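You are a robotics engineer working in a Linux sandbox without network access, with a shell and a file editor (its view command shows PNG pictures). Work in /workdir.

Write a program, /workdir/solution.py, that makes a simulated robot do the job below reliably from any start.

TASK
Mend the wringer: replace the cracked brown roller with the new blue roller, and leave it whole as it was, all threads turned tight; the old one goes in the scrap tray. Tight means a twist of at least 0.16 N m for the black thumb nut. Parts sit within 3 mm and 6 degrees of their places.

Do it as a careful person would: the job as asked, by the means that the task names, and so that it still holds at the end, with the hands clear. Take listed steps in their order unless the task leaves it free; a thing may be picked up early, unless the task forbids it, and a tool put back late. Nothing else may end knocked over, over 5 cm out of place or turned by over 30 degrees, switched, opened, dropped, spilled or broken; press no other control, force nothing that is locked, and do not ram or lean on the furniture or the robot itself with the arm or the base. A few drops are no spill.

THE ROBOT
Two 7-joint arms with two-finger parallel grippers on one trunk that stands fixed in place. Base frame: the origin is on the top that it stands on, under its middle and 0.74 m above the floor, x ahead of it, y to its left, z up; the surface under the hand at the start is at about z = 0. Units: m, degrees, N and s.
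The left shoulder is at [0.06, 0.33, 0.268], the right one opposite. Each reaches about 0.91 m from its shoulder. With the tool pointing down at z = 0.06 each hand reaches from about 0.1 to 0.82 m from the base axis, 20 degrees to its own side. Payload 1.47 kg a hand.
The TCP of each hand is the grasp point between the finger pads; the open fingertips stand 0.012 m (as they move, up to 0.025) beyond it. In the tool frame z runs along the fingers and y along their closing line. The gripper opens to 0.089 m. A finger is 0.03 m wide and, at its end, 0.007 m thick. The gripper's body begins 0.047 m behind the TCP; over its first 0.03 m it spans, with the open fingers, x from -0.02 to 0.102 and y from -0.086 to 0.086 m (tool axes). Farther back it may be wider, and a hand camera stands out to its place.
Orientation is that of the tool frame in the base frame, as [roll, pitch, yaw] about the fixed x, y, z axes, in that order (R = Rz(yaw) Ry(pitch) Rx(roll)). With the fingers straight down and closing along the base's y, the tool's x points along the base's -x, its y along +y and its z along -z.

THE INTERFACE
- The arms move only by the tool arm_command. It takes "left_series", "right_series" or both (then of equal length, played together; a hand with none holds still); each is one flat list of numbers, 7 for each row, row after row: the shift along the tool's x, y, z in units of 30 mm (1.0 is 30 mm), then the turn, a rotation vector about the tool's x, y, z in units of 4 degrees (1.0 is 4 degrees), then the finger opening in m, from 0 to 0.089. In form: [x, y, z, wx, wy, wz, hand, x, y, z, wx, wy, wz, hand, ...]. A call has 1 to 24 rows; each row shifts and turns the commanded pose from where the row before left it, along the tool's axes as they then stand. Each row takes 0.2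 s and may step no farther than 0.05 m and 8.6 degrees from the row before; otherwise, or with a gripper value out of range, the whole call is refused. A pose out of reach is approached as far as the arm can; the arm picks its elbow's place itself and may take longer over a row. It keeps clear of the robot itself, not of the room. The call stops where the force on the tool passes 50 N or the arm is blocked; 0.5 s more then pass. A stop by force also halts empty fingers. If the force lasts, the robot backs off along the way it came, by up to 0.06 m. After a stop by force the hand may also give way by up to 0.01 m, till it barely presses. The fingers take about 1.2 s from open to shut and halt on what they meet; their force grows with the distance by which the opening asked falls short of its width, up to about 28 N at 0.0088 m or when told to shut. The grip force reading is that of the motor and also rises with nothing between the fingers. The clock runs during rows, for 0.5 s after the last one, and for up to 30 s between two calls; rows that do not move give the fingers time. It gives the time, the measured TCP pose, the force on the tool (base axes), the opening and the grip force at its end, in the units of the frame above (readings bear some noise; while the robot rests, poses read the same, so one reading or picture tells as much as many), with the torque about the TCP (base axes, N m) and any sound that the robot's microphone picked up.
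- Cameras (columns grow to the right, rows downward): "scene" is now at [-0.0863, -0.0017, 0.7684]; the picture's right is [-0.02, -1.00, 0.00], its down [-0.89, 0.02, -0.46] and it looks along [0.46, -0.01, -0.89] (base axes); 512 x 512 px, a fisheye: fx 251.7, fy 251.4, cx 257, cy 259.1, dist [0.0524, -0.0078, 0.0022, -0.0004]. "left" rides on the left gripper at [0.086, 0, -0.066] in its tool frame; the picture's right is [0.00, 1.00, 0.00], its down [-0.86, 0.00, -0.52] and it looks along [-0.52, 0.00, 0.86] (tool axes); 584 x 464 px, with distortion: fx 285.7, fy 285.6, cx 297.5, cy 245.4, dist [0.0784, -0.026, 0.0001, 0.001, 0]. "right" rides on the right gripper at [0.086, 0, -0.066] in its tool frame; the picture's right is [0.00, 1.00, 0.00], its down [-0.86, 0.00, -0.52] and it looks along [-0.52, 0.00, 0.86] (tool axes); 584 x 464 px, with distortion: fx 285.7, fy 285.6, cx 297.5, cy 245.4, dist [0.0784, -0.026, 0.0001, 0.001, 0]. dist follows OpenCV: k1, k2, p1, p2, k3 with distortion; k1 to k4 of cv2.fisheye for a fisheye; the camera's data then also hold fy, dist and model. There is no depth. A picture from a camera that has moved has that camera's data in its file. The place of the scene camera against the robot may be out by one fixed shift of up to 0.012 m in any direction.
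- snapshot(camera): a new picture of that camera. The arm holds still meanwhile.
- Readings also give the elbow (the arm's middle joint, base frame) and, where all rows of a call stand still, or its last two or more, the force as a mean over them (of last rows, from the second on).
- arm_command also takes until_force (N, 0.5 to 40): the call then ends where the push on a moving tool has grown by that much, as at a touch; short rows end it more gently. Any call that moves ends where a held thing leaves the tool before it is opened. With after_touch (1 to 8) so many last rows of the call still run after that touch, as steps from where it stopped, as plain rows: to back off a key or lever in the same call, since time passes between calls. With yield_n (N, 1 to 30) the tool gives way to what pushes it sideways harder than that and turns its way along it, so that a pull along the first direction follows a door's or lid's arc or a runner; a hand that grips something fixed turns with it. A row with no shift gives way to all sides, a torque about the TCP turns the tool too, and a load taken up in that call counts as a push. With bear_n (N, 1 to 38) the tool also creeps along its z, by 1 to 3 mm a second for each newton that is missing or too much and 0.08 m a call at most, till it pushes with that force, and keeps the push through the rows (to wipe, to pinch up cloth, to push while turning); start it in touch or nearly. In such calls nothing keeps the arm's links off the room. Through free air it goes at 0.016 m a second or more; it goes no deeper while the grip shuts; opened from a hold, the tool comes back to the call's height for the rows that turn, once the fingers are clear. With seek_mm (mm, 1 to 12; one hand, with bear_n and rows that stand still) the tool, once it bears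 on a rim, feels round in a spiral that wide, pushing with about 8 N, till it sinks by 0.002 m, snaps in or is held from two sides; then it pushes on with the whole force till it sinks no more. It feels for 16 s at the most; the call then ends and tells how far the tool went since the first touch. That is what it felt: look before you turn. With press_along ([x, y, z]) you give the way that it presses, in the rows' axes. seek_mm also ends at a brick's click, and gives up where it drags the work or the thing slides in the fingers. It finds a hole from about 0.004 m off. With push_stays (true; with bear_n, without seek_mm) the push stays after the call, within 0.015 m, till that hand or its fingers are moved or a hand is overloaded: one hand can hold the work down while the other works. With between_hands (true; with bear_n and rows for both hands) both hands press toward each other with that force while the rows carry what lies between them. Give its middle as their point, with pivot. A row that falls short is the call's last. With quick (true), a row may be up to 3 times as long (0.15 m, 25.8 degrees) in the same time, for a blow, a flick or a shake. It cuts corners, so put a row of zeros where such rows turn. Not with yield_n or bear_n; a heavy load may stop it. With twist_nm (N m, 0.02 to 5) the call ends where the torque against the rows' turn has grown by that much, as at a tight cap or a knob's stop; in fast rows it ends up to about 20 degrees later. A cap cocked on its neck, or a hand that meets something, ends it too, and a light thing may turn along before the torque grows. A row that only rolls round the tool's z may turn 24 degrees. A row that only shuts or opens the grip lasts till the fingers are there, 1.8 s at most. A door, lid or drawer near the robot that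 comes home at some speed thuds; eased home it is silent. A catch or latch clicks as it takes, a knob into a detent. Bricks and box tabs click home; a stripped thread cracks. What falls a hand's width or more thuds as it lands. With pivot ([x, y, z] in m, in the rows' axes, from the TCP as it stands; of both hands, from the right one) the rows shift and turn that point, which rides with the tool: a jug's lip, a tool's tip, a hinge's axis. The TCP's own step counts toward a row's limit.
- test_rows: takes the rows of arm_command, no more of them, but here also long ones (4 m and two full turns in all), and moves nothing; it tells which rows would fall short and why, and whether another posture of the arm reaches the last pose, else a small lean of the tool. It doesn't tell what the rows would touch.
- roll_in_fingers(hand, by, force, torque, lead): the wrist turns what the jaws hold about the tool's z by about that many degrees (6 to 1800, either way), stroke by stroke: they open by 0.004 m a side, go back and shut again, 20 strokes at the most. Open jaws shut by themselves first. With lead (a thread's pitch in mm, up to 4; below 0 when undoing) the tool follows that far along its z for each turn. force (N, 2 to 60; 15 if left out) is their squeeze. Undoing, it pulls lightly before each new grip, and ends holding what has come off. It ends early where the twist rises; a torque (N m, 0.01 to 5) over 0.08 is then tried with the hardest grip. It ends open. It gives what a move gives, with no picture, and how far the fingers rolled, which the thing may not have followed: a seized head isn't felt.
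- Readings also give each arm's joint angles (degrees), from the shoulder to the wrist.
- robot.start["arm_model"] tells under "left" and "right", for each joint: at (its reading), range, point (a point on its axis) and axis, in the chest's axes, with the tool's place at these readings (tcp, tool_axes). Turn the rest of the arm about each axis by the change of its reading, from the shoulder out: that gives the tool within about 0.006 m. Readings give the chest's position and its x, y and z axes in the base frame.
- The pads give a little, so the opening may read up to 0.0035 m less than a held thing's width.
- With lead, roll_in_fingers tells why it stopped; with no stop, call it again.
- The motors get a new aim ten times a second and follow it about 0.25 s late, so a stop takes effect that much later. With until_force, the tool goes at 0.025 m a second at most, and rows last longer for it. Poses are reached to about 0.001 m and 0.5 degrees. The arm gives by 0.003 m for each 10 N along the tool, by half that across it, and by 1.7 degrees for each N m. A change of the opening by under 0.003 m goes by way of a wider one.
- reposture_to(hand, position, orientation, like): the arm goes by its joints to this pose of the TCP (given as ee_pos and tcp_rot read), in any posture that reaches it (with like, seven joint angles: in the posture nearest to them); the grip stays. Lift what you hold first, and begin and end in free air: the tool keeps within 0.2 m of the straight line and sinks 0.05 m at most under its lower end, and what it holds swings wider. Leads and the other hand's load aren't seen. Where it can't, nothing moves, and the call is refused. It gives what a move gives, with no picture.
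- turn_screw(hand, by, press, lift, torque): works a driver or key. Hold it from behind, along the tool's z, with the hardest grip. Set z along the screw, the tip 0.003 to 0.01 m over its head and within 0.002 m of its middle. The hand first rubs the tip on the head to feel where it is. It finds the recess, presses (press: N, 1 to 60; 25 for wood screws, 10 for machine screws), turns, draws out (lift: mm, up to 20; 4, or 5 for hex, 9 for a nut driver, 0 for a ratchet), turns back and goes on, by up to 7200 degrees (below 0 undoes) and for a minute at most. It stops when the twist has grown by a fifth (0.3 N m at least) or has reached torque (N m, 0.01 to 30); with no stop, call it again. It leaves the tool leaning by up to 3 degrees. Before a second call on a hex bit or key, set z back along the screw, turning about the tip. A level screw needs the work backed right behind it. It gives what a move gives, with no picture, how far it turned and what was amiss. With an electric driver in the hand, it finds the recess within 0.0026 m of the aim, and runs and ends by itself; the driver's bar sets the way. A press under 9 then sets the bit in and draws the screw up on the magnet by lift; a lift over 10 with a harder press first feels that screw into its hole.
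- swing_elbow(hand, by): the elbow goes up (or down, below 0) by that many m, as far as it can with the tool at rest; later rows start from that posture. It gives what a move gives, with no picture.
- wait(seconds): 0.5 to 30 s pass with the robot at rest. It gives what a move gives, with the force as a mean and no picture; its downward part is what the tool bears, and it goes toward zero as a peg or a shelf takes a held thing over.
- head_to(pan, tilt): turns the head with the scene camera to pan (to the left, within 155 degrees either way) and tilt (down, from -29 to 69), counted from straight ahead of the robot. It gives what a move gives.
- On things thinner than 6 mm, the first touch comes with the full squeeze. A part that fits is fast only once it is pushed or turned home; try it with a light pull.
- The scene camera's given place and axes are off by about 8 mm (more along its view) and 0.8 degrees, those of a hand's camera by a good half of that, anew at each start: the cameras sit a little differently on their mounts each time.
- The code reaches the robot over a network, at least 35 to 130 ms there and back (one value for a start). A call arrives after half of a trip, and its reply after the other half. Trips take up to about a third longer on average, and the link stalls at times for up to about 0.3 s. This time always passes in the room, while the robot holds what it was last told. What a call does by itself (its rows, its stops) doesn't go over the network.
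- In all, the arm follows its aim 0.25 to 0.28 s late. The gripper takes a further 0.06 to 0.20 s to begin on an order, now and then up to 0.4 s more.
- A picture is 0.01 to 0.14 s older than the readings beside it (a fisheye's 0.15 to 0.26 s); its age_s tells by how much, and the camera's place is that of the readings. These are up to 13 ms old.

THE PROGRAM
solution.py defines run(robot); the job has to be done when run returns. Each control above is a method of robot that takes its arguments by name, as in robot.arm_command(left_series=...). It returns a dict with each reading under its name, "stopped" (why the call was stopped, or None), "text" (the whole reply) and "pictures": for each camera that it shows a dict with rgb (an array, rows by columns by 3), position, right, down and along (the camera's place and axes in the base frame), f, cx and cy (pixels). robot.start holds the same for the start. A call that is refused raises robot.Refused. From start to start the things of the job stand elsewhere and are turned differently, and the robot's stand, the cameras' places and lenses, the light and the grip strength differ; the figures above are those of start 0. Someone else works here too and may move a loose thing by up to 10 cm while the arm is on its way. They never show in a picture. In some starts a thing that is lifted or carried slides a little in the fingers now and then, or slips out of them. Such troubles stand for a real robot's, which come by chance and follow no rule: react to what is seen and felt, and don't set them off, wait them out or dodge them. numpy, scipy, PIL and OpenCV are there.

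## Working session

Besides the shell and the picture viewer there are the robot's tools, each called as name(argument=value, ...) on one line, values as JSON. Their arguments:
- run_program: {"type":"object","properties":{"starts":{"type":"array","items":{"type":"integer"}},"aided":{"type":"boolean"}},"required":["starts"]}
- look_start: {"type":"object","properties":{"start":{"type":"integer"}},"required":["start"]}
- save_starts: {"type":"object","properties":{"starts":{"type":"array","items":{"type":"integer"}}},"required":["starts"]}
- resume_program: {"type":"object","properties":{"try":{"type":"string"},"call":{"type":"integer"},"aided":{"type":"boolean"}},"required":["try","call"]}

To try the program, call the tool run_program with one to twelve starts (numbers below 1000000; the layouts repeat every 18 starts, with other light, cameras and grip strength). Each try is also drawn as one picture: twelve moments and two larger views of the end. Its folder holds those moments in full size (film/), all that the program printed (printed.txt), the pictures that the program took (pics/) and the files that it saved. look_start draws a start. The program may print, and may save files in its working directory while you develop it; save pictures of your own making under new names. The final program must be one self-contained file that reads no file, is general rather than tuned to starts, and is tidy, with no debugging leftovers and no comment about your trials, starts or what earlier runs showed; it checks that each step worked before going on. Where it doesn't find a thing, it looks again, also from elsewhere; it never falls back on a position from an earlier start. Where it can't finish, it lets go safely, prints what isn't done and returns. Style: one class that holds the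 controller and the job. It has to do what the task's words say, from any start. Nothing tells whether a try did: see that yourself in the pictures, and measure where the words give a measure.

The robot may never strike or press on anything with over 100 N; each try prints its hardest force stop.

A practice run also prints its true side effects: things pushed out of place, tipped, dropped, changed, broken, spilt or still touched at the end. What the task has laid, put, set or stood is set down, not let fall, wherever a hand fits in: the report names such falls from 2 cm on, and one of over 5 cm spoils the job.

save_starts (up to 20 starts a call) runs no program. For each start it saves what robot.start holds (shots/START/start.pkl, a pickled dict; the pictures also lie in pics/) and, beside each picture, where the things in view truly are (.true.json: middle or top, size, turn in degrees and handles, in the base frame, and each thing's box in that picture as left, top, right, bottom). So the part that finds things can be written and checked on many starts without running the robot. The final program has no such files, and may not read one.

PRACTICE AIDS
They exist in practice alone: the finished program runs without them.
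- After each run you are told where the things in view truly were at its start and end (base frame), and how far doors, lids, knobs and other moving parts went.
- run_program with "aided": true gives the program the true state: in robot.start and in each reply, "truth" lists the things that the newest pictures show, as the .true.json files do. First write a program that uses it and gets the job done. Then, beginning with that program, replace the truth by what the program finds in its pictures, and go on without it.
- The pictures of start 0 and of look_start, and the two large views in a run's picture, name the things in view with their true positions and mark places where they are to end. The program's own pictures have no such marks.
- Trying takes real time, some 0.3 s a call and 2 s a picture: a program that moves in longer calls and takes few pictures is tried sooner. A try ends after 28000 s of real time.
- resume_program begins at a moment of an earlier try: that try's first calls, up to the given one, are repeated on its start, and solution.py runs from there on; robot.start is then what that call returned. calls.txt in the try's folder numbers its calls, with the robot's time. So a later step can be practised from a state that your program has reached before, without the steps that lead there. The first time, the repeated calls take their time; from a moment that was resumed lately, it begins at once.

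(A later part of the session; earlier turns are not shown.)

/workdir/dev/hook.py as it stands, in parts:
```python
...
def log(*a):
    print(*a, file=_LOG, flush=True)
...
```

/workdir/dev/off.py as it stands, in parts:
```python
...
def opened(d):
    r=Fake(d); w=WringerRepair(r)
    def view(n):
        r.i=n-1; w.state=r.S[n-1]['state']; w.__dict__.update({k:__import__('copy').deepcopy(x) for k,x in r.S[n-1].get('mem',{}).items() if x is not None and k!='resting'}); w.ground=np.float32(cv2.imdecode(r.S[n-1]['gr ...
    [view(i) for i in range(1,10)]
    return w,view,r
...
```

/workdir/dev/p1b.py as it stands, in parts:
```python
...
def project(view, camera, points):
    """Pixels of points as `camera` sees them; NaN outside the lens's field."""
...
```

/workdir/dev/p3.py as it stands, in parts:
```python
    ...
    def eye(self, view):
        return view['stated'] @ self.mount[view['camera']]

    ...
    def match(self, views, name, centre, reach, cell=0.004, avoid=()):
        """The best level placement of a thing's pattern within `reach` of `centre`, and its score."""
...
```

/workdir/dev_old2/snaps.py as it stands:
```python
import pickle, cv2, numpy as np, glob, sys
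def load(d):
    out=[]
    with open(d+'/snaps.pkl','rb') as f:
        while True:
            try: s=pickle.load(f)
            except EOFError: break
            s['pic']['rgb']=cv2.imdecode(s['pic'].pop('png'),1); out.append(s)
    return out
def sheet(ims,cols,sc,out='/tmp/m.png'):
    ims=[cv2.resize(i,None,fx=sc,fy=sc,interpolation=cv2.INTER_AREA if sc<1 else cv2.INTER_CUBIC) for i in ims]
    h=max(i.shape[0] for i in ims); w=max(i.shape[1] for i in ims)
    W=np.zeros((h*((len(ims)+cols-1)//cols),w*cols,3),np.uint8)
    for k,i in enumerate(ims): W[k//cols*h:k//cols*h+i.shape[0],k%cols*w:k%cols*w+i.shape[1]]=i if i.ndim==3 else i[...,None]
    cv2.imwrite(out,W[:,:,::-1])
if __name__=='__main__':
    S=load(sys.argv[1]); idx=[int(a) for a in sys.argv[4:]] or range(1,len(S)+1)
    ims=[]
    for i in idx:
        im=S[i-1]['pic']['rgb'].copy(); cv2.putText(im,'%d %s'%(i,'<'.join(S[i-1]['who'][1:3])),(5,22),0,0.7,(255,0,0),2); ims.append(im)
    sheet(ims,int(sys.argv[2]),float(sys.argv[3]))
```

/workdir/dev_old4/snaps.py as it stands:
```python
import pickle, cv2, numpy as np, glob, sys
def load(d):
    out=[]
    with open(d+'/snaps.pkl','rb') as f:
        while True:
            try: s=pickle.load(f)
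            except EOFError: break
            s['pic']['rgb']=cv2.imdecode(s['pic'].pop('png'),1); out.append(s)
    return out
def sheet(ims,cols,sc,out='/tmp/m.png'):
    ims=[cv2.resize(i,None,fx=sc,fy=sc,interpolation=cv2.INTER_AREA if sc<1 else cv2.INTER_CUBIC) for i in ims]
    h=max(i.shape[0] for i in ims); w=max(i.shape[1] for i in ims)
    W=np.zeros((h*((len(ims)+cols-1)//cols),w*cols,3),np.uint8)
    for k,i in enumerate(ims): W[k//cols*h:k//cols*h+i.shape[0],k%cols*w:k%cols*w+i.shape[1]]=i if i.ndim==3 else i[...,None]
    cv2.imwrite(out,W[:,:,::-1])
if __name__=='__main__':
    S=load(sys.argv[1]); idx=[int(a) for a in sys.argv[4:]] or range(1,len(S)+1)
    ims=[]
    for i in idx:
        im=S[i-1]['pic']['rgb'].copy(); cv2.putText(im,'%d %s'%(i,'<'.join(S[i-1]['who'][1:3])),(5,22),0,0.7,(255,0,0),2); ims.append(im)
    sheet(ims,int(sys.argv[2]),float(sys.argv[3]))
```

run_program(starts=[202,203,215], aided=true)

```text
start 202: the program ran to its end; ended at 1307 s after 622 calls; force stops 0; side effects: none; picture: runs/021_start202/film.png
truly, at the start (base frame, m): white geared roller middle [0.244, 0.02, 0.062], turned -90.0 degrees; blue roller middle [0.257, 0.21, 0.02], turned -179.0 degrees; pressure bar middle [0.244, 0.02, 0.176], turned -90.0 degrees; black thumb nut middle [0.245, 0.17, 0.195], turned -90.0 degrees; black thumb nut middle [0.245, -0.13, 0.195], turned -90.0 degrees; cracked brown roller middle [0.244, 0.02, 0.102], turned -90.0 degrees; wringer scrap top [0.315, -0.33, 0.004], turned -90.0 degrees
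truly, at the end (base frame, m): white geared roller middle [0.244, 0.02, 0.062], turned -90.0 degrees; blue roller middle [0.244, 0.021, 0.102], turned -90.0 degrees; pressure bar middle [0.245, 0.02, 0.176], turned -90.0 degrees; black thumb nut middle [0.245, 0.17, 0.195], turned 75.0 degrees; black thumb nut middle [0.245, -0.13, 0.195], turned 28.0 degrees; cracked brown roller middle [0.314, -0.33, 0.024], turned 180.0 degrees; wringer scrap top [0.315, -0.33, 0.004], turned -90.0 degrees
near nut grip 28.2 undo twist [-0.13, -0.06, -0.07, -0.08, -0.09, -0.06, 0.01, 0.04, -0.2, -0.2, -0.19, -0.14, -0.08, -0.09]
far nut grip 27.9 undo twist [-0.22, -0.25, -0.27, -0.29, -0.24, -0.21, -0.25, -0.24, -0.16, -0.15, -0.09, -0.03, -0.03, 0.01]

start 203: the program ran to its end; ended at 2357 s after 913 calls; force stops 0; side effects: none; picture: runs/021_start203/film.png
truly, at the start (base frame, m): white geared roller middle [0.294, 0.02, 0.062], turned -90.0 degrees; blue roller middle [0.12, 0.221, 0.02], turned -4.0 degrees; pressure bar middle [0.294, 0.02, 0.176], turned -90.0 degrees; black thumb nut middle [0.295, 0.17, 0.195], turned -90.0 degrees; black thumb nut middle [0.295, -0.13, 0.195], turned -90.0 degrees; cracked brown roller middle [0.294, 0.02, 0.102], turned -90.0 degrees; wringer scrap top [0.365, -0.33, 0.004], turned -90.0 degrees; leaflet middle [0.569, -0.018, 0.133], turned -97.0 degrees
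truly, at the end (base frame, m): white geared roller middle [0.294, 0.02, 0.062], turned -90.0 degrees; blue roller middle [0.295, 0.02, 0.102], turned 90.0 degrees; pressure bar middle [0.171, -0.031, 0.01], turned -90.0 degrees; bronze bearing middle [0.42, 0.11, 0.016], turned -49.0 degrees; bronze bearing middle [0.443, 0.135, 0.021], turned 22.0 degrees; pressure spring middle [0.443, 0.135, 0.043], turned 12.0 degrees; black thumb nut middle [0.43, 0.209, 0.009], turned 107.0 degrees; black thumb nut middle [0.41, 0.011, 0.009], turned 139.0 degrees; cracked brown roller middle [0.365, -0.328, 0.024], turned 180.0 degrees; wringer scrap top [0.365, -0.33, 0.004], turned -90.0 degrees
Stopped, as the near bearing does not get to its place. Not done: put in the near bearing, put in the far bearing, put in the bar, screw on the near nut, screw on the far nut, check the old roller
near nut grip 0.2 undo twist [0.0, 0.01, 0.02, 0.02, 0.03, 0.01, 0.01, 0.02, 0.0, 0.05, 0.02, 0.02, 0.01, 0.02]
far nut grip 0.1 undo twist [0.04, 0.0, 0.06, 0.01, 0.02, -0.02, 0.05, 0.0, 0.02, 0.04, -0.02, 0.01, 0.04, 0.04]

start 215: the program ran to its end; ended at 1352 s after 699 calls; force stops 0; side effects: none; picture: runs/021_start215/film.png
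truly, at the start (base frame, m): white geared roller middle [0.294, 0.32, 0.062], turned -90.0 degrees; pressure bar middle [0.294, 0.32, 0.176], turned -90.0 degrees; black thumb nut middle [0.295, 0.47, 0.195], turned -90.0 degrees; black thumb nut middle [0.295, 0.17, 0.195], turned -90.0 degrees; cracked brown roller middle [0.294, 0.32, 0.102], turned -90.0 degrees; wringer scrap top [0.365, -0.03, 0.004], turned -90.0 degrees
truly, at the end (base frame, m): white geared roller middle [0.295, 0.32, 0.062], turned -90.0 degrees; blue roller middle [0.294, 0.321, 0.102], turned 90.0 degrees; pressure bar middle [0.296, 0.321, 0.176], turned -90.0 degrees; bronze bearing middle [0.295, 0.426, 0.129], turned -90.0 degrees; bronze bearing middle [0.295, 0.216, 0.129], turned -90.0 degrees; pressure spring middle [0.295, 0.215, 0.151], turned -90.0 degrees; black thumb nut middle [0.295, 0.47, 0.195], turned 56.0 degrees; black thumb nut middle [0.295, 0.17, 0.195], turned 74.0 degrees; cracked brown roller middle [0.364, -0.029, 0.024], turned 180.0 degrees; wringer scrap top [0.365, -0.03, 0.004], turned -90.0 degrees
near nut grip 27.6 undo twist [-0.06, 0.01, -0.08, -0.25, -0.3, -0.24, -0.24, -0.23, -0.23, -0.2, -0.15, -0.06, -0.06, -0.03]
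far nut grip 28.1 undo twist [-0.23, -0.23, -0.24, -0.17, -0.18, -0.15, -0.17, -0.16, -0.08, -0.05, 0.01, 0.07, 0.01, -0.01]
```

```bash
cd /workdir && grep -E "^#|  true" runs/021_start203/log.txt | cut -c1-200 | awk '!(/^  true/ && $0==last){print} /^  true/{last=$0}' | grep -v -E "^# (match|rod|found)" | sed -n 4,95p
```

```text
# recentre ([-0.0, -0.0, 0.0], 0.0) ([295.0, 19.9, 0.0], -90.0)
# set down near nut -0.8 True
# plan bar left True ([295.0, 19.9, 200.5], -90.0) [-0.  0. -1.] ([170.0, -30.0, 34.5], -90.0) [-0.  0. -1.]
# set down bar 0.6 True
# plan far bearing left True ([306.7, -85.1, 141.7], 180.0) [-0.53  0.   -0.85] ([410.0, 141.7, 33.7], -90.0) [-0.   -0.53 -0.85]
# set down far bearing 1.9 True
# plan near bearing left True ([306.7, 124.9, 141.7], 180.0) [-0.53  0.   -0.85] ([535.8, 340.1, 33.7], -120.0) [-0.27 -0.46 -0.85]
# set down near bearing -4.8 True
  true [('ap tray', [0.365, -0.33, 0.015], -90.0, 0), ('umb nut', [0.41, 0.011, 0.009], 139.0, 0)]
# recognise tray ([371.3, -329.4, 0.0], 177.0) [('tray', ([362.3, -329.3, 0.0], 179.6), (0.8), (0.96))]
# plan old roller left True ([295.0, 19.9, 118.0], -90.0) [-0.  0. -1.] ([363.7, -326.4, 39.8], 179.6) [-0.   -0.14 -0.99]
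# DROPPED old roller ([294.9, 20.2, 151.4], -90.4)
  true [(' roller', [0.295, 0.021, 0.102], -90.0, 6), ('bearing', [0.307, 0.124, 0.137], -90.0, 72)]
# confirm old roller ([294.4, 20.5, 82.0], -90.1) 0.88 0.9 0.1
  true [('ap tray', [0.365, -0.33, 0.015], -90.0, 0), ('umb nut', [0.41, 0.011, 0.009], 139.0, 0)]
# recognise tray ([375.7, -328.6, 0.0], 177.0) [('tray', ([363.8, -328.6, 0.0], 179.7), (0.78), (0.96))]
# plan old roller left True ([295.0, 19.9, 118.0], -90.0) [-0.  0. -1.] ([363.8, -326.5, 39.8], 179.6) [-0.   -0.14 -0.99]
# set down old roller 0.3 True
  true [('ap tray', [0.365, -0.33, 0.015], -90.0, 0), (' roller', [0.365, -0.328, 0.024], 180.0, 6)]
  true [(' roller', [0.365, -0.328, 0.024], 180.0, 6), ('ap tray', [0.365, -0.33, 0.015], -90.0, 0)]
  true [('ap tray', [0.365, -0.33, 0.015], -90.0, 0), (' roller', [0.365, -0.328, 0.024], 180.0, 6)]
# recognise tray ([371.8, -328.7, 0.0], 177.0) [('tray', ([364.0, -328.6, 0.0], 179.6), (0.78), (0.78))]
# recognise old roller ([364.3, -328.9, 4.0], 179.6) [('old roller', ([364.0, -327.7, 0.0], 179.4), (1.0), (0.85))]
# in tray [[-0.118, -0.0, 0.0], [0.118, -0.001, 0.0]]
  true [(' roller', [0.12, 0.221, 0.02], -4.0, 0), ('ure bar', [0.171, -0.031, 0.01], -90.0, 0)]
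  true [('ure bar', [0.171, -0.031, 0.01], -90.0, 0), (' roller', [0.12, 0.221, 0.02], -4.0, 0)]
# recognise new roller ([115.3, 222.6, 0.0], 174.0) [('new roller', ([119.8, 221.3, 0.0], -4.5), (0.95), (0.93))]
# plan new roller left True ([119.5, 216.9, 35.4], 175.5) [ 0.02  0.27 -0.96] ([295.0, 19.9, 118.0], -90.0) [-0.  0. -1.]
  true [(' roller', [0.12, 0.221, 0.02], -4.0, 0), ('ure bar', [0.171, -0.031, 0.01], -90.0, 0)]
# confirm new roller ([119.6, 221.2, 0.0], -4.7) 0.94 0.2 0.2
# fit in new roller [0. 0.] -0.4 [0.2 0.2]
  true [(' roller', [0.295, 0.02, 0.102], 90.0, 17), ('umb nut', [0.41, 0.011, 0.009], 139.0, 0)]
# confirm new roller ([294.8, 19.4, 82.0], -90.0) 0.86 0.5 0.0
  true [(' spring', [0.538, 0.349, 0.009], -28.0, 90), ('umb nut', [0.43, 0.209, 0.009], 107.0, 0)]
# recognise near bearing ([437.7, 387.4, 0.0], 0.0) [('edgewise bearing', ([430.6, 392.8, 0.0], 178.7), (0.24), (0.23)), ('lying bearing', ([430.7, 393.1, 0.0], 179.0), (0.22), (0.23))]
# search near bearing 0.2 ([445.7, 149.4, 0.0], 0.0) 0.71
  true [('bearing', [0.441, 0.135, 0.021], 20.0, 0), (' spring', [0.441, 0.135, 0.043], 12.0, 0)]
  true [('bearing', [0.418, 0.11, 0.017], -49.0, 133), ('bearing', [0.441, 0.135, 0.021], 20.0, 0)]
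# recognise near bearing ([419.7, 105.4, 0.0], 0.0) [('lying bearing', ([419.3, 114.8, 0.0], -128.2), (0.71), (0.47)), ('edgewise bearing', ([418.8, 114.4, 0.0], -128.3), (0.68), (0.48))]
# plan near bearing left False ([419.3, 114.8, 32.5], -53.2) [-0. -0. -1.] ([570.0, 450.0, 32.5], -8.2) [-0. -0. -1.]
# confirm near bearing ([419.3, 116.7, 0.0], -126.1) 0.48 1.9 2.2
# missed near bearing stopped in row 4 (left hand): the force on the tool changed by as much as was asked; the commanded pose now lies on the row's line, as far along as the tool got 0.0521
  true [('bearing', [0.419, 0.11, 0.017], -49.0, 133), (' spring', [0.441, 0.134, 0.043], 12.0, 0)]
# recognise near bearing ([419.3, 106.8, 0.0], 0.0) [('edgewise bearing', ([418.5, 113.0, 0.0], -133.5), (0.71), (0.49)), ('lying bearing', ([419.3, 113.5, 0.0], -132.4), (0.69), (0.49))]
# plan near bearing left False ([418.5, 113.0, 32.5], -88.5) [-0. -0. -1.] ([570.0, 450.0, 32.5], 1.5) [ 0. -0. -1.]
# confirm near bearing ([421.4, 117.9, 0.0], -148.0) 0.53 5.7 14.4
# recognise near bearing ([418.5, 107.0, 0.0], 0.0) [('lying bearing', ([416.9, 111.7, 0.0], 37.0), (0.52), (0.59)), ('edgewise bearing', ([417.3, 112.2, 0.0], 41.4), (0.51), (0.6))]
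# plan near bearing left False ([416.9, 111.7, 32.5], 127.0) [ 0.  0. -1.] ([570.0, 450.0, 32.5], 22.0) [ 0. -0. -1.]
# confirm near bearing ([419.9, 107.6, 0.0], 29.8) 0.43 5.0 7.2
# recognise near bearing ([418.9, 105.7, 0.0], 0.0) [('edgewise bearing', ([419.4, 114.2, 0.0], -126.7), (0.7), (0.49)), ('lying bearing', ([417.6, 111.7, 0.0], 34.6), (0.54), (0.59))]
# plan near bearing left False ([419.4, 114.2, 32.5], 128.3) [ 0.  0. -1.] ([570.0, 450.0, 32.5], 23.3) [ 0. -0. -1.]
# confirm near bearing ([427.0, 114.6, 0.0], -125.3) 0.38 7.5 1.3
# recognise near bearing ([419.4, 106.2, 0.0], 0.0) [('lying bearing', ([416.8, 111.9, 0.0], 38.8), (0.59), (0.6)), ('edgewise bearing', ([417.6, 111.4, 0.0], 45.9), (0.56), (0.6))]
# plan near bearing left False ([416.8, 111.9, 32.5], -51.2) [-0. -0. -1.] ([570.0, 450.0, 32.5], -6.2) [-0. -0. -1.]
# confirm near bearing ([417.4, 116.0, 0.0], 36.9) 0.38 4.1 1.9
# recognise near bearing ([418.8, 105.9, 0.0], 0.0) [('edgewise bearing', ([416.9, 111.2, 0.0], 34.0), (0.56), (0.59)), ('lying bearing', ([417.1, 111.5, 0.0], 36.3), (0.55), (0.6))]
# plan near bearing left False ([416.9, 111.2, 32.5], -56.0) [-0. -0. -1.] ([590.0, 370.0, 32.5], 4.0) [ 0. -0. -1.]
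# confirm near bearing ([417.3, 115.7, 0.0], 31.5) 0.44 4.6 2.5
# missed near bearing stopped in row 4 (left hand): the force on the tool changed by as much as was asked; the commanded pose now lies on the row's line, as far along as the tool got 0.0518
  true [('bearing', [0.419, 0.11, 0.017], -49.0, 133), ('bearing', [0.442, 0.135, 0.021], 21.0, 0)]
# recognise near bearing ([420.9, 107.2, 0.0], 0.0) [('edgewise bearing', ([420.7, 113.7, 0.0], -128.3), (0.7), (0.5)), ('lying bearing', ([421.0, 113.8, 0.0], -128.1), (0.65), (0.5))]
# plan near bearing left False ([420.7, 113.7, 32.5], 96.7) [ 0.  0. -1.] ([570.0, 450.0, 32.5], 21.7) [ 0. -0. -1.]
# confirm near bearing ([423.2, 111.5, 0.0], -124.8) 0.59 3.3 3.6
# missed near bearing stopped in row 4 (left hand): the force on the tool changed by as much as was asked; the commanded pose now lies on the row's line, as far along as the tool got 0.0525
  true [('bearing', [0.419, 0.11, 0.017], -49.0, 133), (' spring', [0.441, 0.135, 0.043], 12.0, 0)]
# recognise near bearing ([420.7, 105.7, 0.0], 0.0) [('edgewise bearing', ([418.4, 111.0, 0.0], 43.8), (0.57), (0.62)), ('lying bearing', ([418.4, 110.6, 0.0], 43.0), (0.49), (0.62))]
# plan near bearing left False ([418.4, 111.0, 32.5], 118.8) [ 0.  0. -1.] ([570.0, 450.0, 32.5], 28.8) [ 0. -0. -1.]
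# confirm near bearing ([422.0, 107.2, 0.0], 46.5) 0.45 5.3 2.8
# missed near bearing stopped in row 4 (left hand): the force on the tool changed by as much as was asked; the commanded pose now lies on the row's line, as far along as the tool got 0.0517
  true [('bearing', [0.419, 0.11, 0.017], -49.0, 133), (' spring', [0.441, 0.134, 0.043], 11.0, 0)]
# recognise near bearing ([420.4, 107.0, 0.0], 0.0) [('edgewise bearing', ([418.5, 111.6, 0.0], 42.4), (0.5), (0.61)), ('lying bearing', ([419.1, 111.4, 0.0], -138.3), (0.62), (0.49))]
# plan near bearing left False ([418.5, 111.6, 32.5], -77.6) [-0. -0. -1.] ([570.0, 450.0, 32.5], -2.6) [-0. -0. -1.]
# confirm near bearing ([419.3, 116.2, 0.0], 30.9) 0.5 4.7 11.5
# recognise near bearing ([420.5, 105.6, 0.0], 0.0) [('edgewise bearing', ([418.3, 111.3, 0.0], 41.2), (0.51), (0.62)), ('lying bearing', ([417.8, 110.0, 0.0], 38.3), (0.5), (0.6))]
# plan near bearing left False ([418.3, 111.3, 32.5], 86.2) [ 0. -0. -1.] ([590.0, 410.0, 32.5], 26.2) [ 0. -0. -1.]
# confirm near bearing ([418.7, 107.3, 0.0], 48.2) 0.32 4.1 7.0
# recognise near bearing ([418.3, 105.3, 0.0], 0.0) [('lying bearing', ([418.7, 111.5, 0.0], -138.9), (0.63), (0.49)), ('edgewise bearing', ([418.5, 111.5, 0.0], -138.6), (0.61), (0.49))]
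# plan near bearing left False ([418.7, 111.5, 32.5], 131.1) [ 0.  0. -1.] ([590.0, 410.0, 32.5], 26.1) [ 0. -0. -1.]
# confirm near bearing ([425.7, 110.4, 0.0], -147.1) 0.41 7.0 8.2
# recognise near bearing ([420.7, 105.5, 0.0], 0.0) [('edgewise bearing', ([418.9, 111.3, 0.0], 42.0), (0.54), (0.61)), ('lying bearing', ([418.9, 111.7, 0.0], -139.2), (0.61), (0.49))]
# plan near bearing left False ([418.5, 102.7, 30.6], -93.0) [ 0.02  0.42 -0.91] ([558.5, 331.8, 30.6], 12.0) [-0.41 -0.09 -0.91]
# confirm near bearing ([419.5, 114.4, 0.0], 43.7) 0.33 3.1 1.7
# recognise near bearing ([418.9, 105.3, 0.0], 0.0) [('lying bearing', ([418.4, 111.4, 0.0], -138.9), (0.66), (0.48)), ('edgewise bearing', ([418.1, 110.9, 0.0], 39.4), (0.46), (0.61))]
# plan near bearing left False ([419.0, 120.1, 30.6], 86.1) [-0.03 -0.42 -0.91] ([594.8, 417.2, 30.6], 56.1) [-0.24 -0.35 -0.91]
# confirm near bearing ([419.4, 102.3, 0.0], -129.6) 0.59 9.2 9.3
# recognise near bearing ([418.4, 105.4, 0.0], 0.0) [('lying bearing', ([418.7, 111.6, 0.0], -139.6), (0.68), (0.49)), ('edgewise bearing', ([418.4, 111.4, 0.0], -139.0), (0.62), (0.49))]
# plan near bearing left False ([418.7, 111.6, 32.5], -79.6) [-0. -0. -1.] ([570.0, 450.0, 32.5], -4.6) [-0. -0. -1.]
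# confirm near bearing ([422.2, 116.9, 0.0], -149.8) 0.46 6.4 10.3
# recognise near bearing ([418.7, 105.6, 0.0], 0.0) [('lying bearing', ([420.1, 112.9, 0.0], -126.7), (0.63), (0.5)), ('edgewise bearing', ([417.9, 111.0, 0.0], -139.9), (0.61), (0.49))]
# plan near bearing left False ([420.1, 112.9, 32.5], -96.7) [-0.  0. -1.] ([570.0, 450.0, 32.5], -6.7) [-0. -0. -1.]
# confirm near bearing ([421.6, 114.1, 0.0], -132.5) 0.4 1.9 5.8
# recognise near bearing ([420.1, 106.9, 0.0], 0.0) [('edgewise bearing', ([418.2, 111.4, 0.0], 44.0), (0.52), (0.6)), ('lying bearing', ([422.4, 118.1, 0.0], -106.1), (0.64), (0.46))]
```

```bash
cd /workdir && n=$(grep -n "^# plan near bearing left True" runs/021_start203/log.txt | head -1 | cut -d: -f1); sed -n "$n,$((n+16))p" runs/021_start203/log.txt | cut -c1-230; grep -n "snap" runs/021_start203/log.txt | sed -n 25,70p | awk '{printf "%s:%s ", $3, $5} END {print ""}' | cut -c1-2500; grep -n -E "^  snap|^  true" runs/021_start203/log.txt | sed -n 60,100p | cut -c1-170
```

```text
# plan near bearing left True ([306.7, 124.9, 141.7], 180.0) [-0.53  0.   -0.85] ([535.8, 340.1, 33.7], -120.0) [-0.27 -0.46 -0.85]
 408.6 l rise<relocate<travel [0.2955, 0.1258, 0.3595] [-179.8, -0.3, -41.4] F [-0.4, 0.4, -0.3] T [0.01, 0.0, 0.03] w 0.0363 0.0 [14, -34, 18, 124, 10, 88, -12]  
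 412.1 l swing<relocate<travel [0.3067, 0.1246, 0.3597] [-180.0, -31.8, -180.0] F [-0.1, 0.2, -0.5] T [0.02, -0.01, 0.0] w 0.0363 0.0 [28, -8, 0, 104, 15, 112, -150]  
 413.6 l relocate<travel<close_in [0.3065, 0.1247, 0.1964] [-180.0, -32.3, 180.0] F [0.5, -0.2, 0.6] T [0.01, 0.04, 0.01] w 0.0363 0.1 [28, -4, 1, 126, 15, 86, -156]  
 416.4 l close_in<attempt<park [0.3065, 0.1253, 0.1438] [180.0, -31.8, -179.9] F [-0.2, -0.2, 0.5] T [0.02, -0.01, -0.01] w 0.0363 0.1 [28, 0, 2, 131, 15, 77, -158]  
 417.2 l settle<close_in<attempt [0.3066, 0.1251, 0.1414] [180.0, -31.8, -179.9] F [0.0, 0.0, 0.0] T [-0.01, 0.01, -0.02] w 0.0363 0.0 [28, 1, 2, 131, 15, 77, -158]  
 418.6 l grip<squeeze<close_in [0.3064, 0.1252, 0.1423] [180.0, -31.8, -179.9] F [0.4, -1.2, 0.2] T [0.0, 0.01, 0.01] w 0.0238 27.2 [28, 1, 2, 131, 15, 77, -158]  
 420.7 l carry<deliver<attempt [0.3062, 0.1245, 0.1759] [-180.0, -31.7, -179.9] F [0.0, 0.1, -0.9] T [0.0, 0.0, -0.03] w 0.0238 28.2 [27, -2, 2, 129, 15, 82, -157]  
 426.1 l carry<deliver<attempt [0.5021, 0.303, 0.0728] [180.0, -32.1, -129.2] F [-0.5, 0.4, -0.7] T [-0.01, 0.02, 0.01] w 0.018 19.3 [7, 26, -16, 111, 29, 72, -154]  
 427.4 l carry<deliver<attempt [0.5362, 0.3389, 0.0525] [179.9, -32.1, -120.0] F [1.2, 0.3, 0.3] T [-0.01, -0.02, 0.0] w 0.018 18.8 [2, 32, -16, 105, 33, 72, -152]  
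 428.2 l settle<set_down<deliver [0.5363, 0.3401, 0.0545] [179.9, -32.1, -120.0] F [-1.3, 0.0, -0.7] T [0.0, 0.01, -0.01] w 0.018 18.7 [2, 32, -16, 104, 33, 72, -152]  
 430.9 l set_down<deliver<attempt [0.5354, 0.3392, 0.0295] [180.0, -31.4, -120.1] F [0.0, 1.0, 0.3] T [0.02, 0.02, 0.01] w 0.018 19.0 [2, 35, -15, 105, 34, 68, -153] ft hand): the force on the tool changed by as much 
# set down near bearing -4.8 True
 432.1 l grip<let_go<set_down [0.5354, 0.3392, 0.0294] [180.0, -31.4, -120.1] F [0.1, -0.2, 0.6] T [0.01, 0.04, 0.01] w 0.0359 0.1 [2, 35, -15, 105, 34, 68, -153]  
 433.4 l let_go<set_down<deliver [0.5358, 0.3407, 0.0844] [180.0, -31.4, -120.1] F [0.0, 0.0, 0.3] T [-0.01, -0.01, 0.02] w 0.0359 0.1 [2, 28, -16, 105, 31, 74, -149]  
 435.4 l rise<relocate<stow [0.5367, 0.3436, 0.3598] [179.9, -31.7, -119.9] F [0.9, 0.0, -1.4] T [-0.04, 0.04, -0.01] w 0.0359 0.1 [-3, 18, -15, 74, 27, 111, -133]  
 438.8 l swing<relocate<stow [0.2744, 0.5097, 0.4197] [179.9, -19.9, 39.9] F [0.1, -0.5, 0.8] T [-0.02, -0.01, 0.0] w 0.0359 0.0 [-40, -52, 0, 132, 0, 80, 0]  
25:look<circle<measure_rod<measure_wringer 26:look<round_about<locate<in_tray 27:look<round_about<locate<in_tray 28:look<round_about<locate<in_tray 29:look<round_about<dropped<lay_aside 30:look<round_about<dropped<lay_aside 31:look<round_about<dropped<lay_aside 32:look<round_about<locate<in_tray 33:look<round_about<locate<in_tray 34:look<round_about<locate<in_tray 35:look<round_about<locate<lies_in_tray 36:look<round_about<locate<lies_in_tray 37:look<round_about<locate<lies_in_tray 38:look<round_about<locate<attempt 39:look<round_about<locate<attempt 40:look<round_about<locate<attempt 41:look<close_in<attempt<transfer 42:look<round_about<put_in<mend 43:look<round_about<put_in<mend 44:look<round_about<put_in<mend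 45:look<round_about<locate<attempt 46:look<round_about<locate<attempt 47:look<round_about<locate<attempt 48:look<round_about<locate<attempt 49:look<round_about<locate<attempt 50:look<round_about<locate<attempt 51:look<round_about<whereabouts<locate 52:look<round_about<whereabouts<locate 53:look<round_about<whereabouts<locate 54:look<round_about<locate<attempt 55:look<round_about<locate<attempt 56:look<round_about<locate<attempt 57:look<round_about<locate<attempt 58:look<round_about<locate<attempt 59:look<round_about<locate<attempt 60:look<close_in<attempt<transfer 61:look<round_about<locate<attempt 62:look<round_about<locate<attempt 63:look<round_about<locate<attempt 64:look<close_in<attempt<transfer 65:look<round_about<locate<attempt 66:look<round_about<locate<attempt 67:look<round_about<locate<attempt 68:look<close_in<attempt<transfer 69:look<round_about<locate<attempt 70:look<round_about<locate<attempt 
392:  snap 43 left look<round_about<put_in<mend
393:  true [(' roller', [0.295, 0.02, 0.102], 90.0, 17), ('umb nut', [0.41, 0.011, 0.009], 139.0, 0)]
395:  snap 44 left look<round_about<put_in<mend
396:  true [(' roller', [0.295, 0.02, 0.102], 90.0, 17), ('umb nut', [0.41, 0.011, 0.009], 139.0, 0)]
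402:  snap 45 left look<round_about<locate<attempt
403:  true [(' spring', [0.538, 0.349, 0.009], -28.0, 90), ('umb nut', [0.43, 0.209, 0.009], 107.0, 0)]
407:  snap 46 left look<round_about<locate<attempt
408:  true [(' spring', [0.538, 0.349, 0.009], -28.0, 90), ('umb nut', [0.43, 0.209, 0.009], 107.0, 0)]
410:  snap 47 left look<round_about<locate<attempt
411:  true [(' spring', [0.538, 0.349, 0.009], -28.0, 90), ('umb nut', [0.43, 0.209, 0.009], 107.0, 0)]
415:  snap 48 left look<round_about<locate<attempt
416:  true [(' spring', [0.538, 0.349, 0.009], -28.0, 90), ('umb nut', [0.43, 0.209, 0.009], 107.0, 0)]
419:  snap 49 left look<round_about<locate<attempt
420:  true [(' spring', [0.538, 0.349, 0.009], -28.0, 90), ('umb nut', [0.43, 0.209, 0.009], 107.0, 0)]
422:  snap 50 left look<round_about<locate<attempt
423:  true [(' spring', [0.538, 0.349, 0.009], -28.0, 90), ('umb nut', [0.43, 0.209, 0.009], 107.0, 0)]
428:  snap 51 left look<round_about<whereabouts<locate
429:  true [(' spring', [0.538, 0.349, 0.009], -28.0, 90), ('umb nut', [0.43, 0.209, 0.009], 107.0, 0)]
432:  snap 52 left look<round_about<whereabouts<locate
433:  true [(' spring', [0.538, 0.349, 0.009], -28.0, 90), ('umb nut', [0.43, 0.209, 0.009], 107.0, 0)]
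435:  snap 53 left look<round_about<whereabouts<locate
436:  true [(' spring', [0.538, 0.349, 0.009], -28.0, 90), ('umb nut', [0.43, 0.209, 0.009], 107.0, 0)]
440:  snap 54 left look<round_about<locate<attempt
441:  true [('bearing', [0.441, 0.135, 0.021], 20.0, 0), (' spring', [0.441, 0.135, 0.043], 12.0, 0)]
444:  snap 55 left look<round_about<locate<attempt
445:  true [('bearing', [0.441, 0.135, 0.021], 20.0, 0), (' spring', [0.441, 0.135, 0.043], 12.0, 0)]
447:  snap 56 left look<round_about<locate<attempt
448:  true [('bearing', [0.441, 0.135, 0.021], 20.0, 0), (' spring', [0.441, 0.135, 0.043], 12.0, 0)]
452:  snap 57 left look<round_about<locate<attempt
453:  true [('bearing', [0.418, 0.11, 0.017], -49.0, 133), ('bearing', [0.441, 0.135, 0.021], 20.0, 0)]
456:  snap 58 left look<round_about<locate<attempt
457:  true [('bearing', [0.418, 0.11, 0.017], -49.0, 133), ('bearing', [0.441, 0.135, 0.021], 20.0, 0)]
459:  snap 59 left look<round_about<locate<attempt
460:  true [('bearing', [0.418, 0.11, 0.017], -49.0, 133), ('bearing', [0.441, 0.135, 0.021], 20.0, 0)]
478:  snap 60 left look<close_in<attempt<transfer
479:  true [('bearing', [0.418, 0.11, 0.017], -49.0, 133), ('bearing', [0.441, 0.135, 0.021], 20.0, 0)]
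488:  snap 61 left look<round_about<locate<attempt
489:  true [('bearing', [0.419, 0.11, 0.017], -49.0, 133), (' spring', [0.441, 0.134, 0.043], 12.0, 0)]
492:  snap 62 left look<round_about<locate<attempt
493:  true [('bearing', [0.419, 0.11, 0.017], -49.0, 133), (' spring', [0.441, 0.134, 0.043], 12.0, 0)]
495:  snap 63 left look<round_about<locate<attempt
```

```bash
cd /workdir && cat > dev/t40.py <<'E'
exec(open('/workdir/dev/off.py').read())
w,view,r=opened('runs/021_start203')
ims=[]
for n in (54,55,56,57,58,59,61,62,63):
    v=view(n); c=project(v,w.eye(v),np.array([0.428,0.12,0.015]))
    im=cv2.resize(v['rgb'],None,fx=3,fy=3,interpolation=cv2.INTER_CUBIC)
    ims.append(cv2.getRectSubPix(im,(390,390),tuple(c*3)))
sheet(ims,3,1.0)
print([t for t in v['truth'] if 'bearing' in t['name']])
E
python3 dev/t40.py
```

```text
[{'name': 'bronze bearing', 'centre': [0.419, 0.11, 0.017], 'size': [0.024, 0.024, 0.042], 'yaw': -49.0, 'tilt': 133, 'foot_top_z': [-0.01, 0.043]}, {'name': 'bronze bearing', 'centre': [0.441, 0.135, 0.021], 'size': [0.024, 0.024, 0.042], 'yaw': 20.0, 'tilt': 0, 'foot_top_z': [0.0, 0.042]}]
```

View /tmp/m.png

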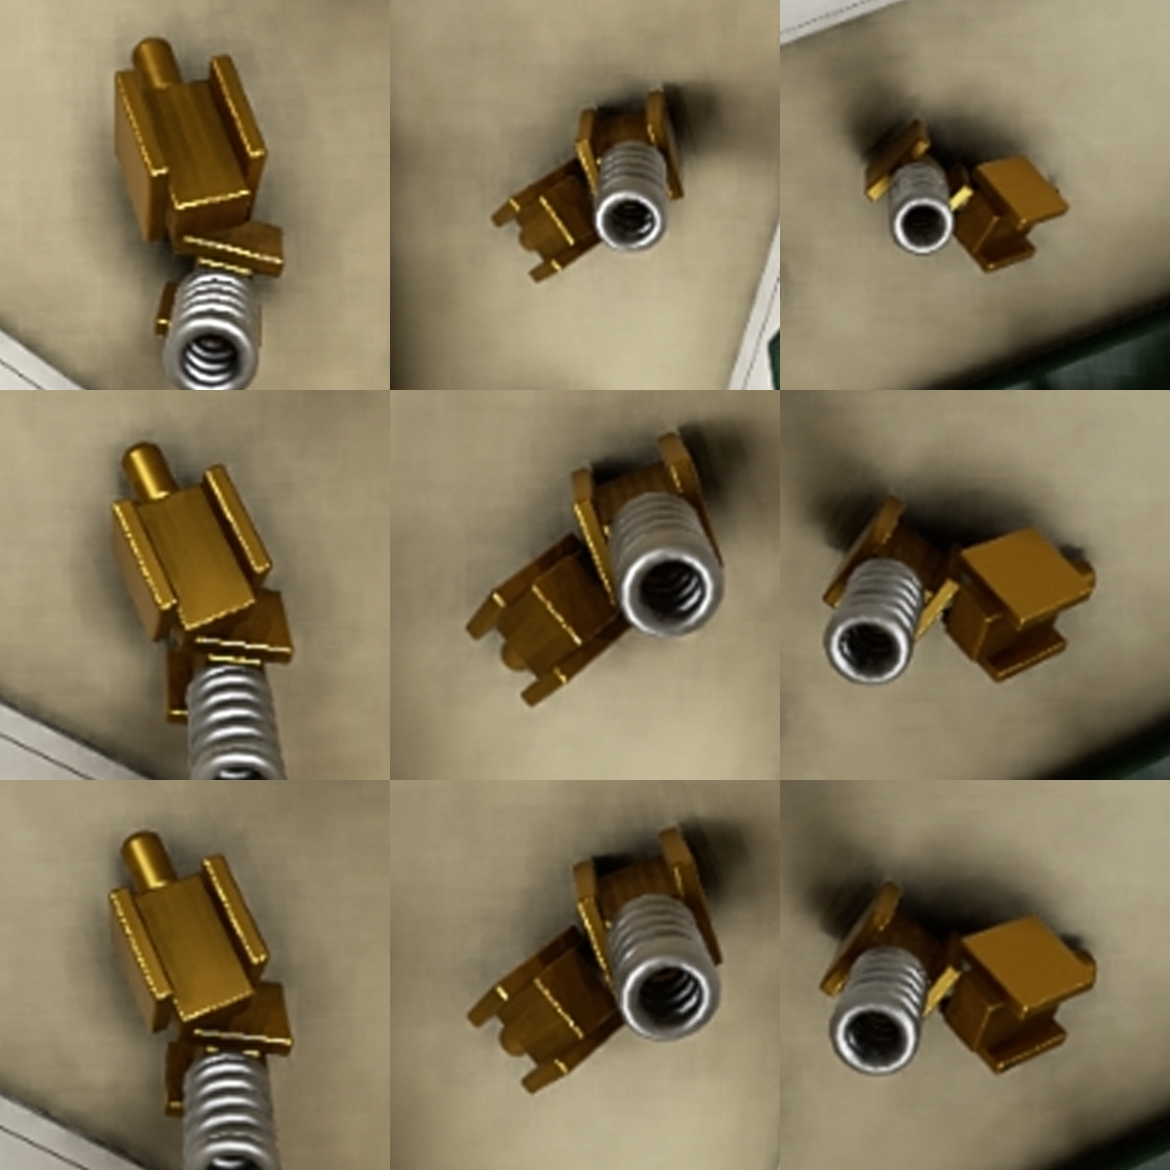

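```bash
cd /workdir && python3 - <<'E'
import glob,re,collections
import numpy as np
D=collections.defaultdict(list); W=collections.defaultdict(list)
for f in sorted(glob.glob('runs/01[89]_*/log.txt')+glob.glob('runs/02*/log.txt')):
    last='';name=None
    for l in open(f):
        if l.startswith('  snap'): last=l
        m=re.match(r'# plan (.*) (left|right) (True|False)',l)
        if m: name=m[1].split()[-1]
        m=re.match(r'# confirm (.*?) \(.*\) (\S+) (\S+) (\S+)$',l)
        if m and 'put_in' in last.split('<')[2]: D[m[1].split()[-1]].append((float(m[2]),float(m[3]),float(m[4]),f[5:17]))
        m=re.search(r' (carry|lower|set_down|settle<fit_in).* w (\S+) (\S+)',l)
        if m and float(m[3])>10: W[name if 'unscrew' not in l else 'nut'].append(float(m[2]))
for k,v in D.items():
    print(k,len(v),'support',[(x[0],x[3]) for x in sorted(v)[:3]],'dist',sorted(x[1] for x in v)[-3:],'deg',sorted(x[2] for x in v)[-3:])
for k,v in W.items(): print(k,np.percentile(v,[0,0.5,2,50,98,100]).round(4))
E
```

```text
roller 36 support [(0.6, '019_start30/'), (0.6, '020_start213'), (0.61, '018_start19/')] dist [1.3, 1.6, 2.0] deg [0.7, 0.7, 0.9]
bearing 70 support [(0.56, '019_start43/'), (0.57, '018_start25/'), (0.58, '018_start50/')] dist [1.2, 1.2, 1.3] deg [2.3, 2.4, 4.0]
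bar 34 support [(0.43, '019_start47/'), (0.5, '020_start209'), (0.5, '021_start215')] dist [2.2, 2.2, 2.5] deg [0.8, 1.1, 1.1]
spring 1 support [(0.5, '020_start213')] dist [2.5] deg [0.0]
nut [0.0283 0.0283 0.0285 0.0305 0.031  0.0311]
bar [0.0336 0.0337 0.0337 0.0339 0.0343 0.0343]
bearing [0.018  0.0236 0.0236 0.024  0.0244 0.0332]
roller [0.0393 0.0393 0.0393 0.0396 0.0403 0.0404]
spring [0.0152 0.0152 0.0152 0.0178 0.0184 0.0184]
```

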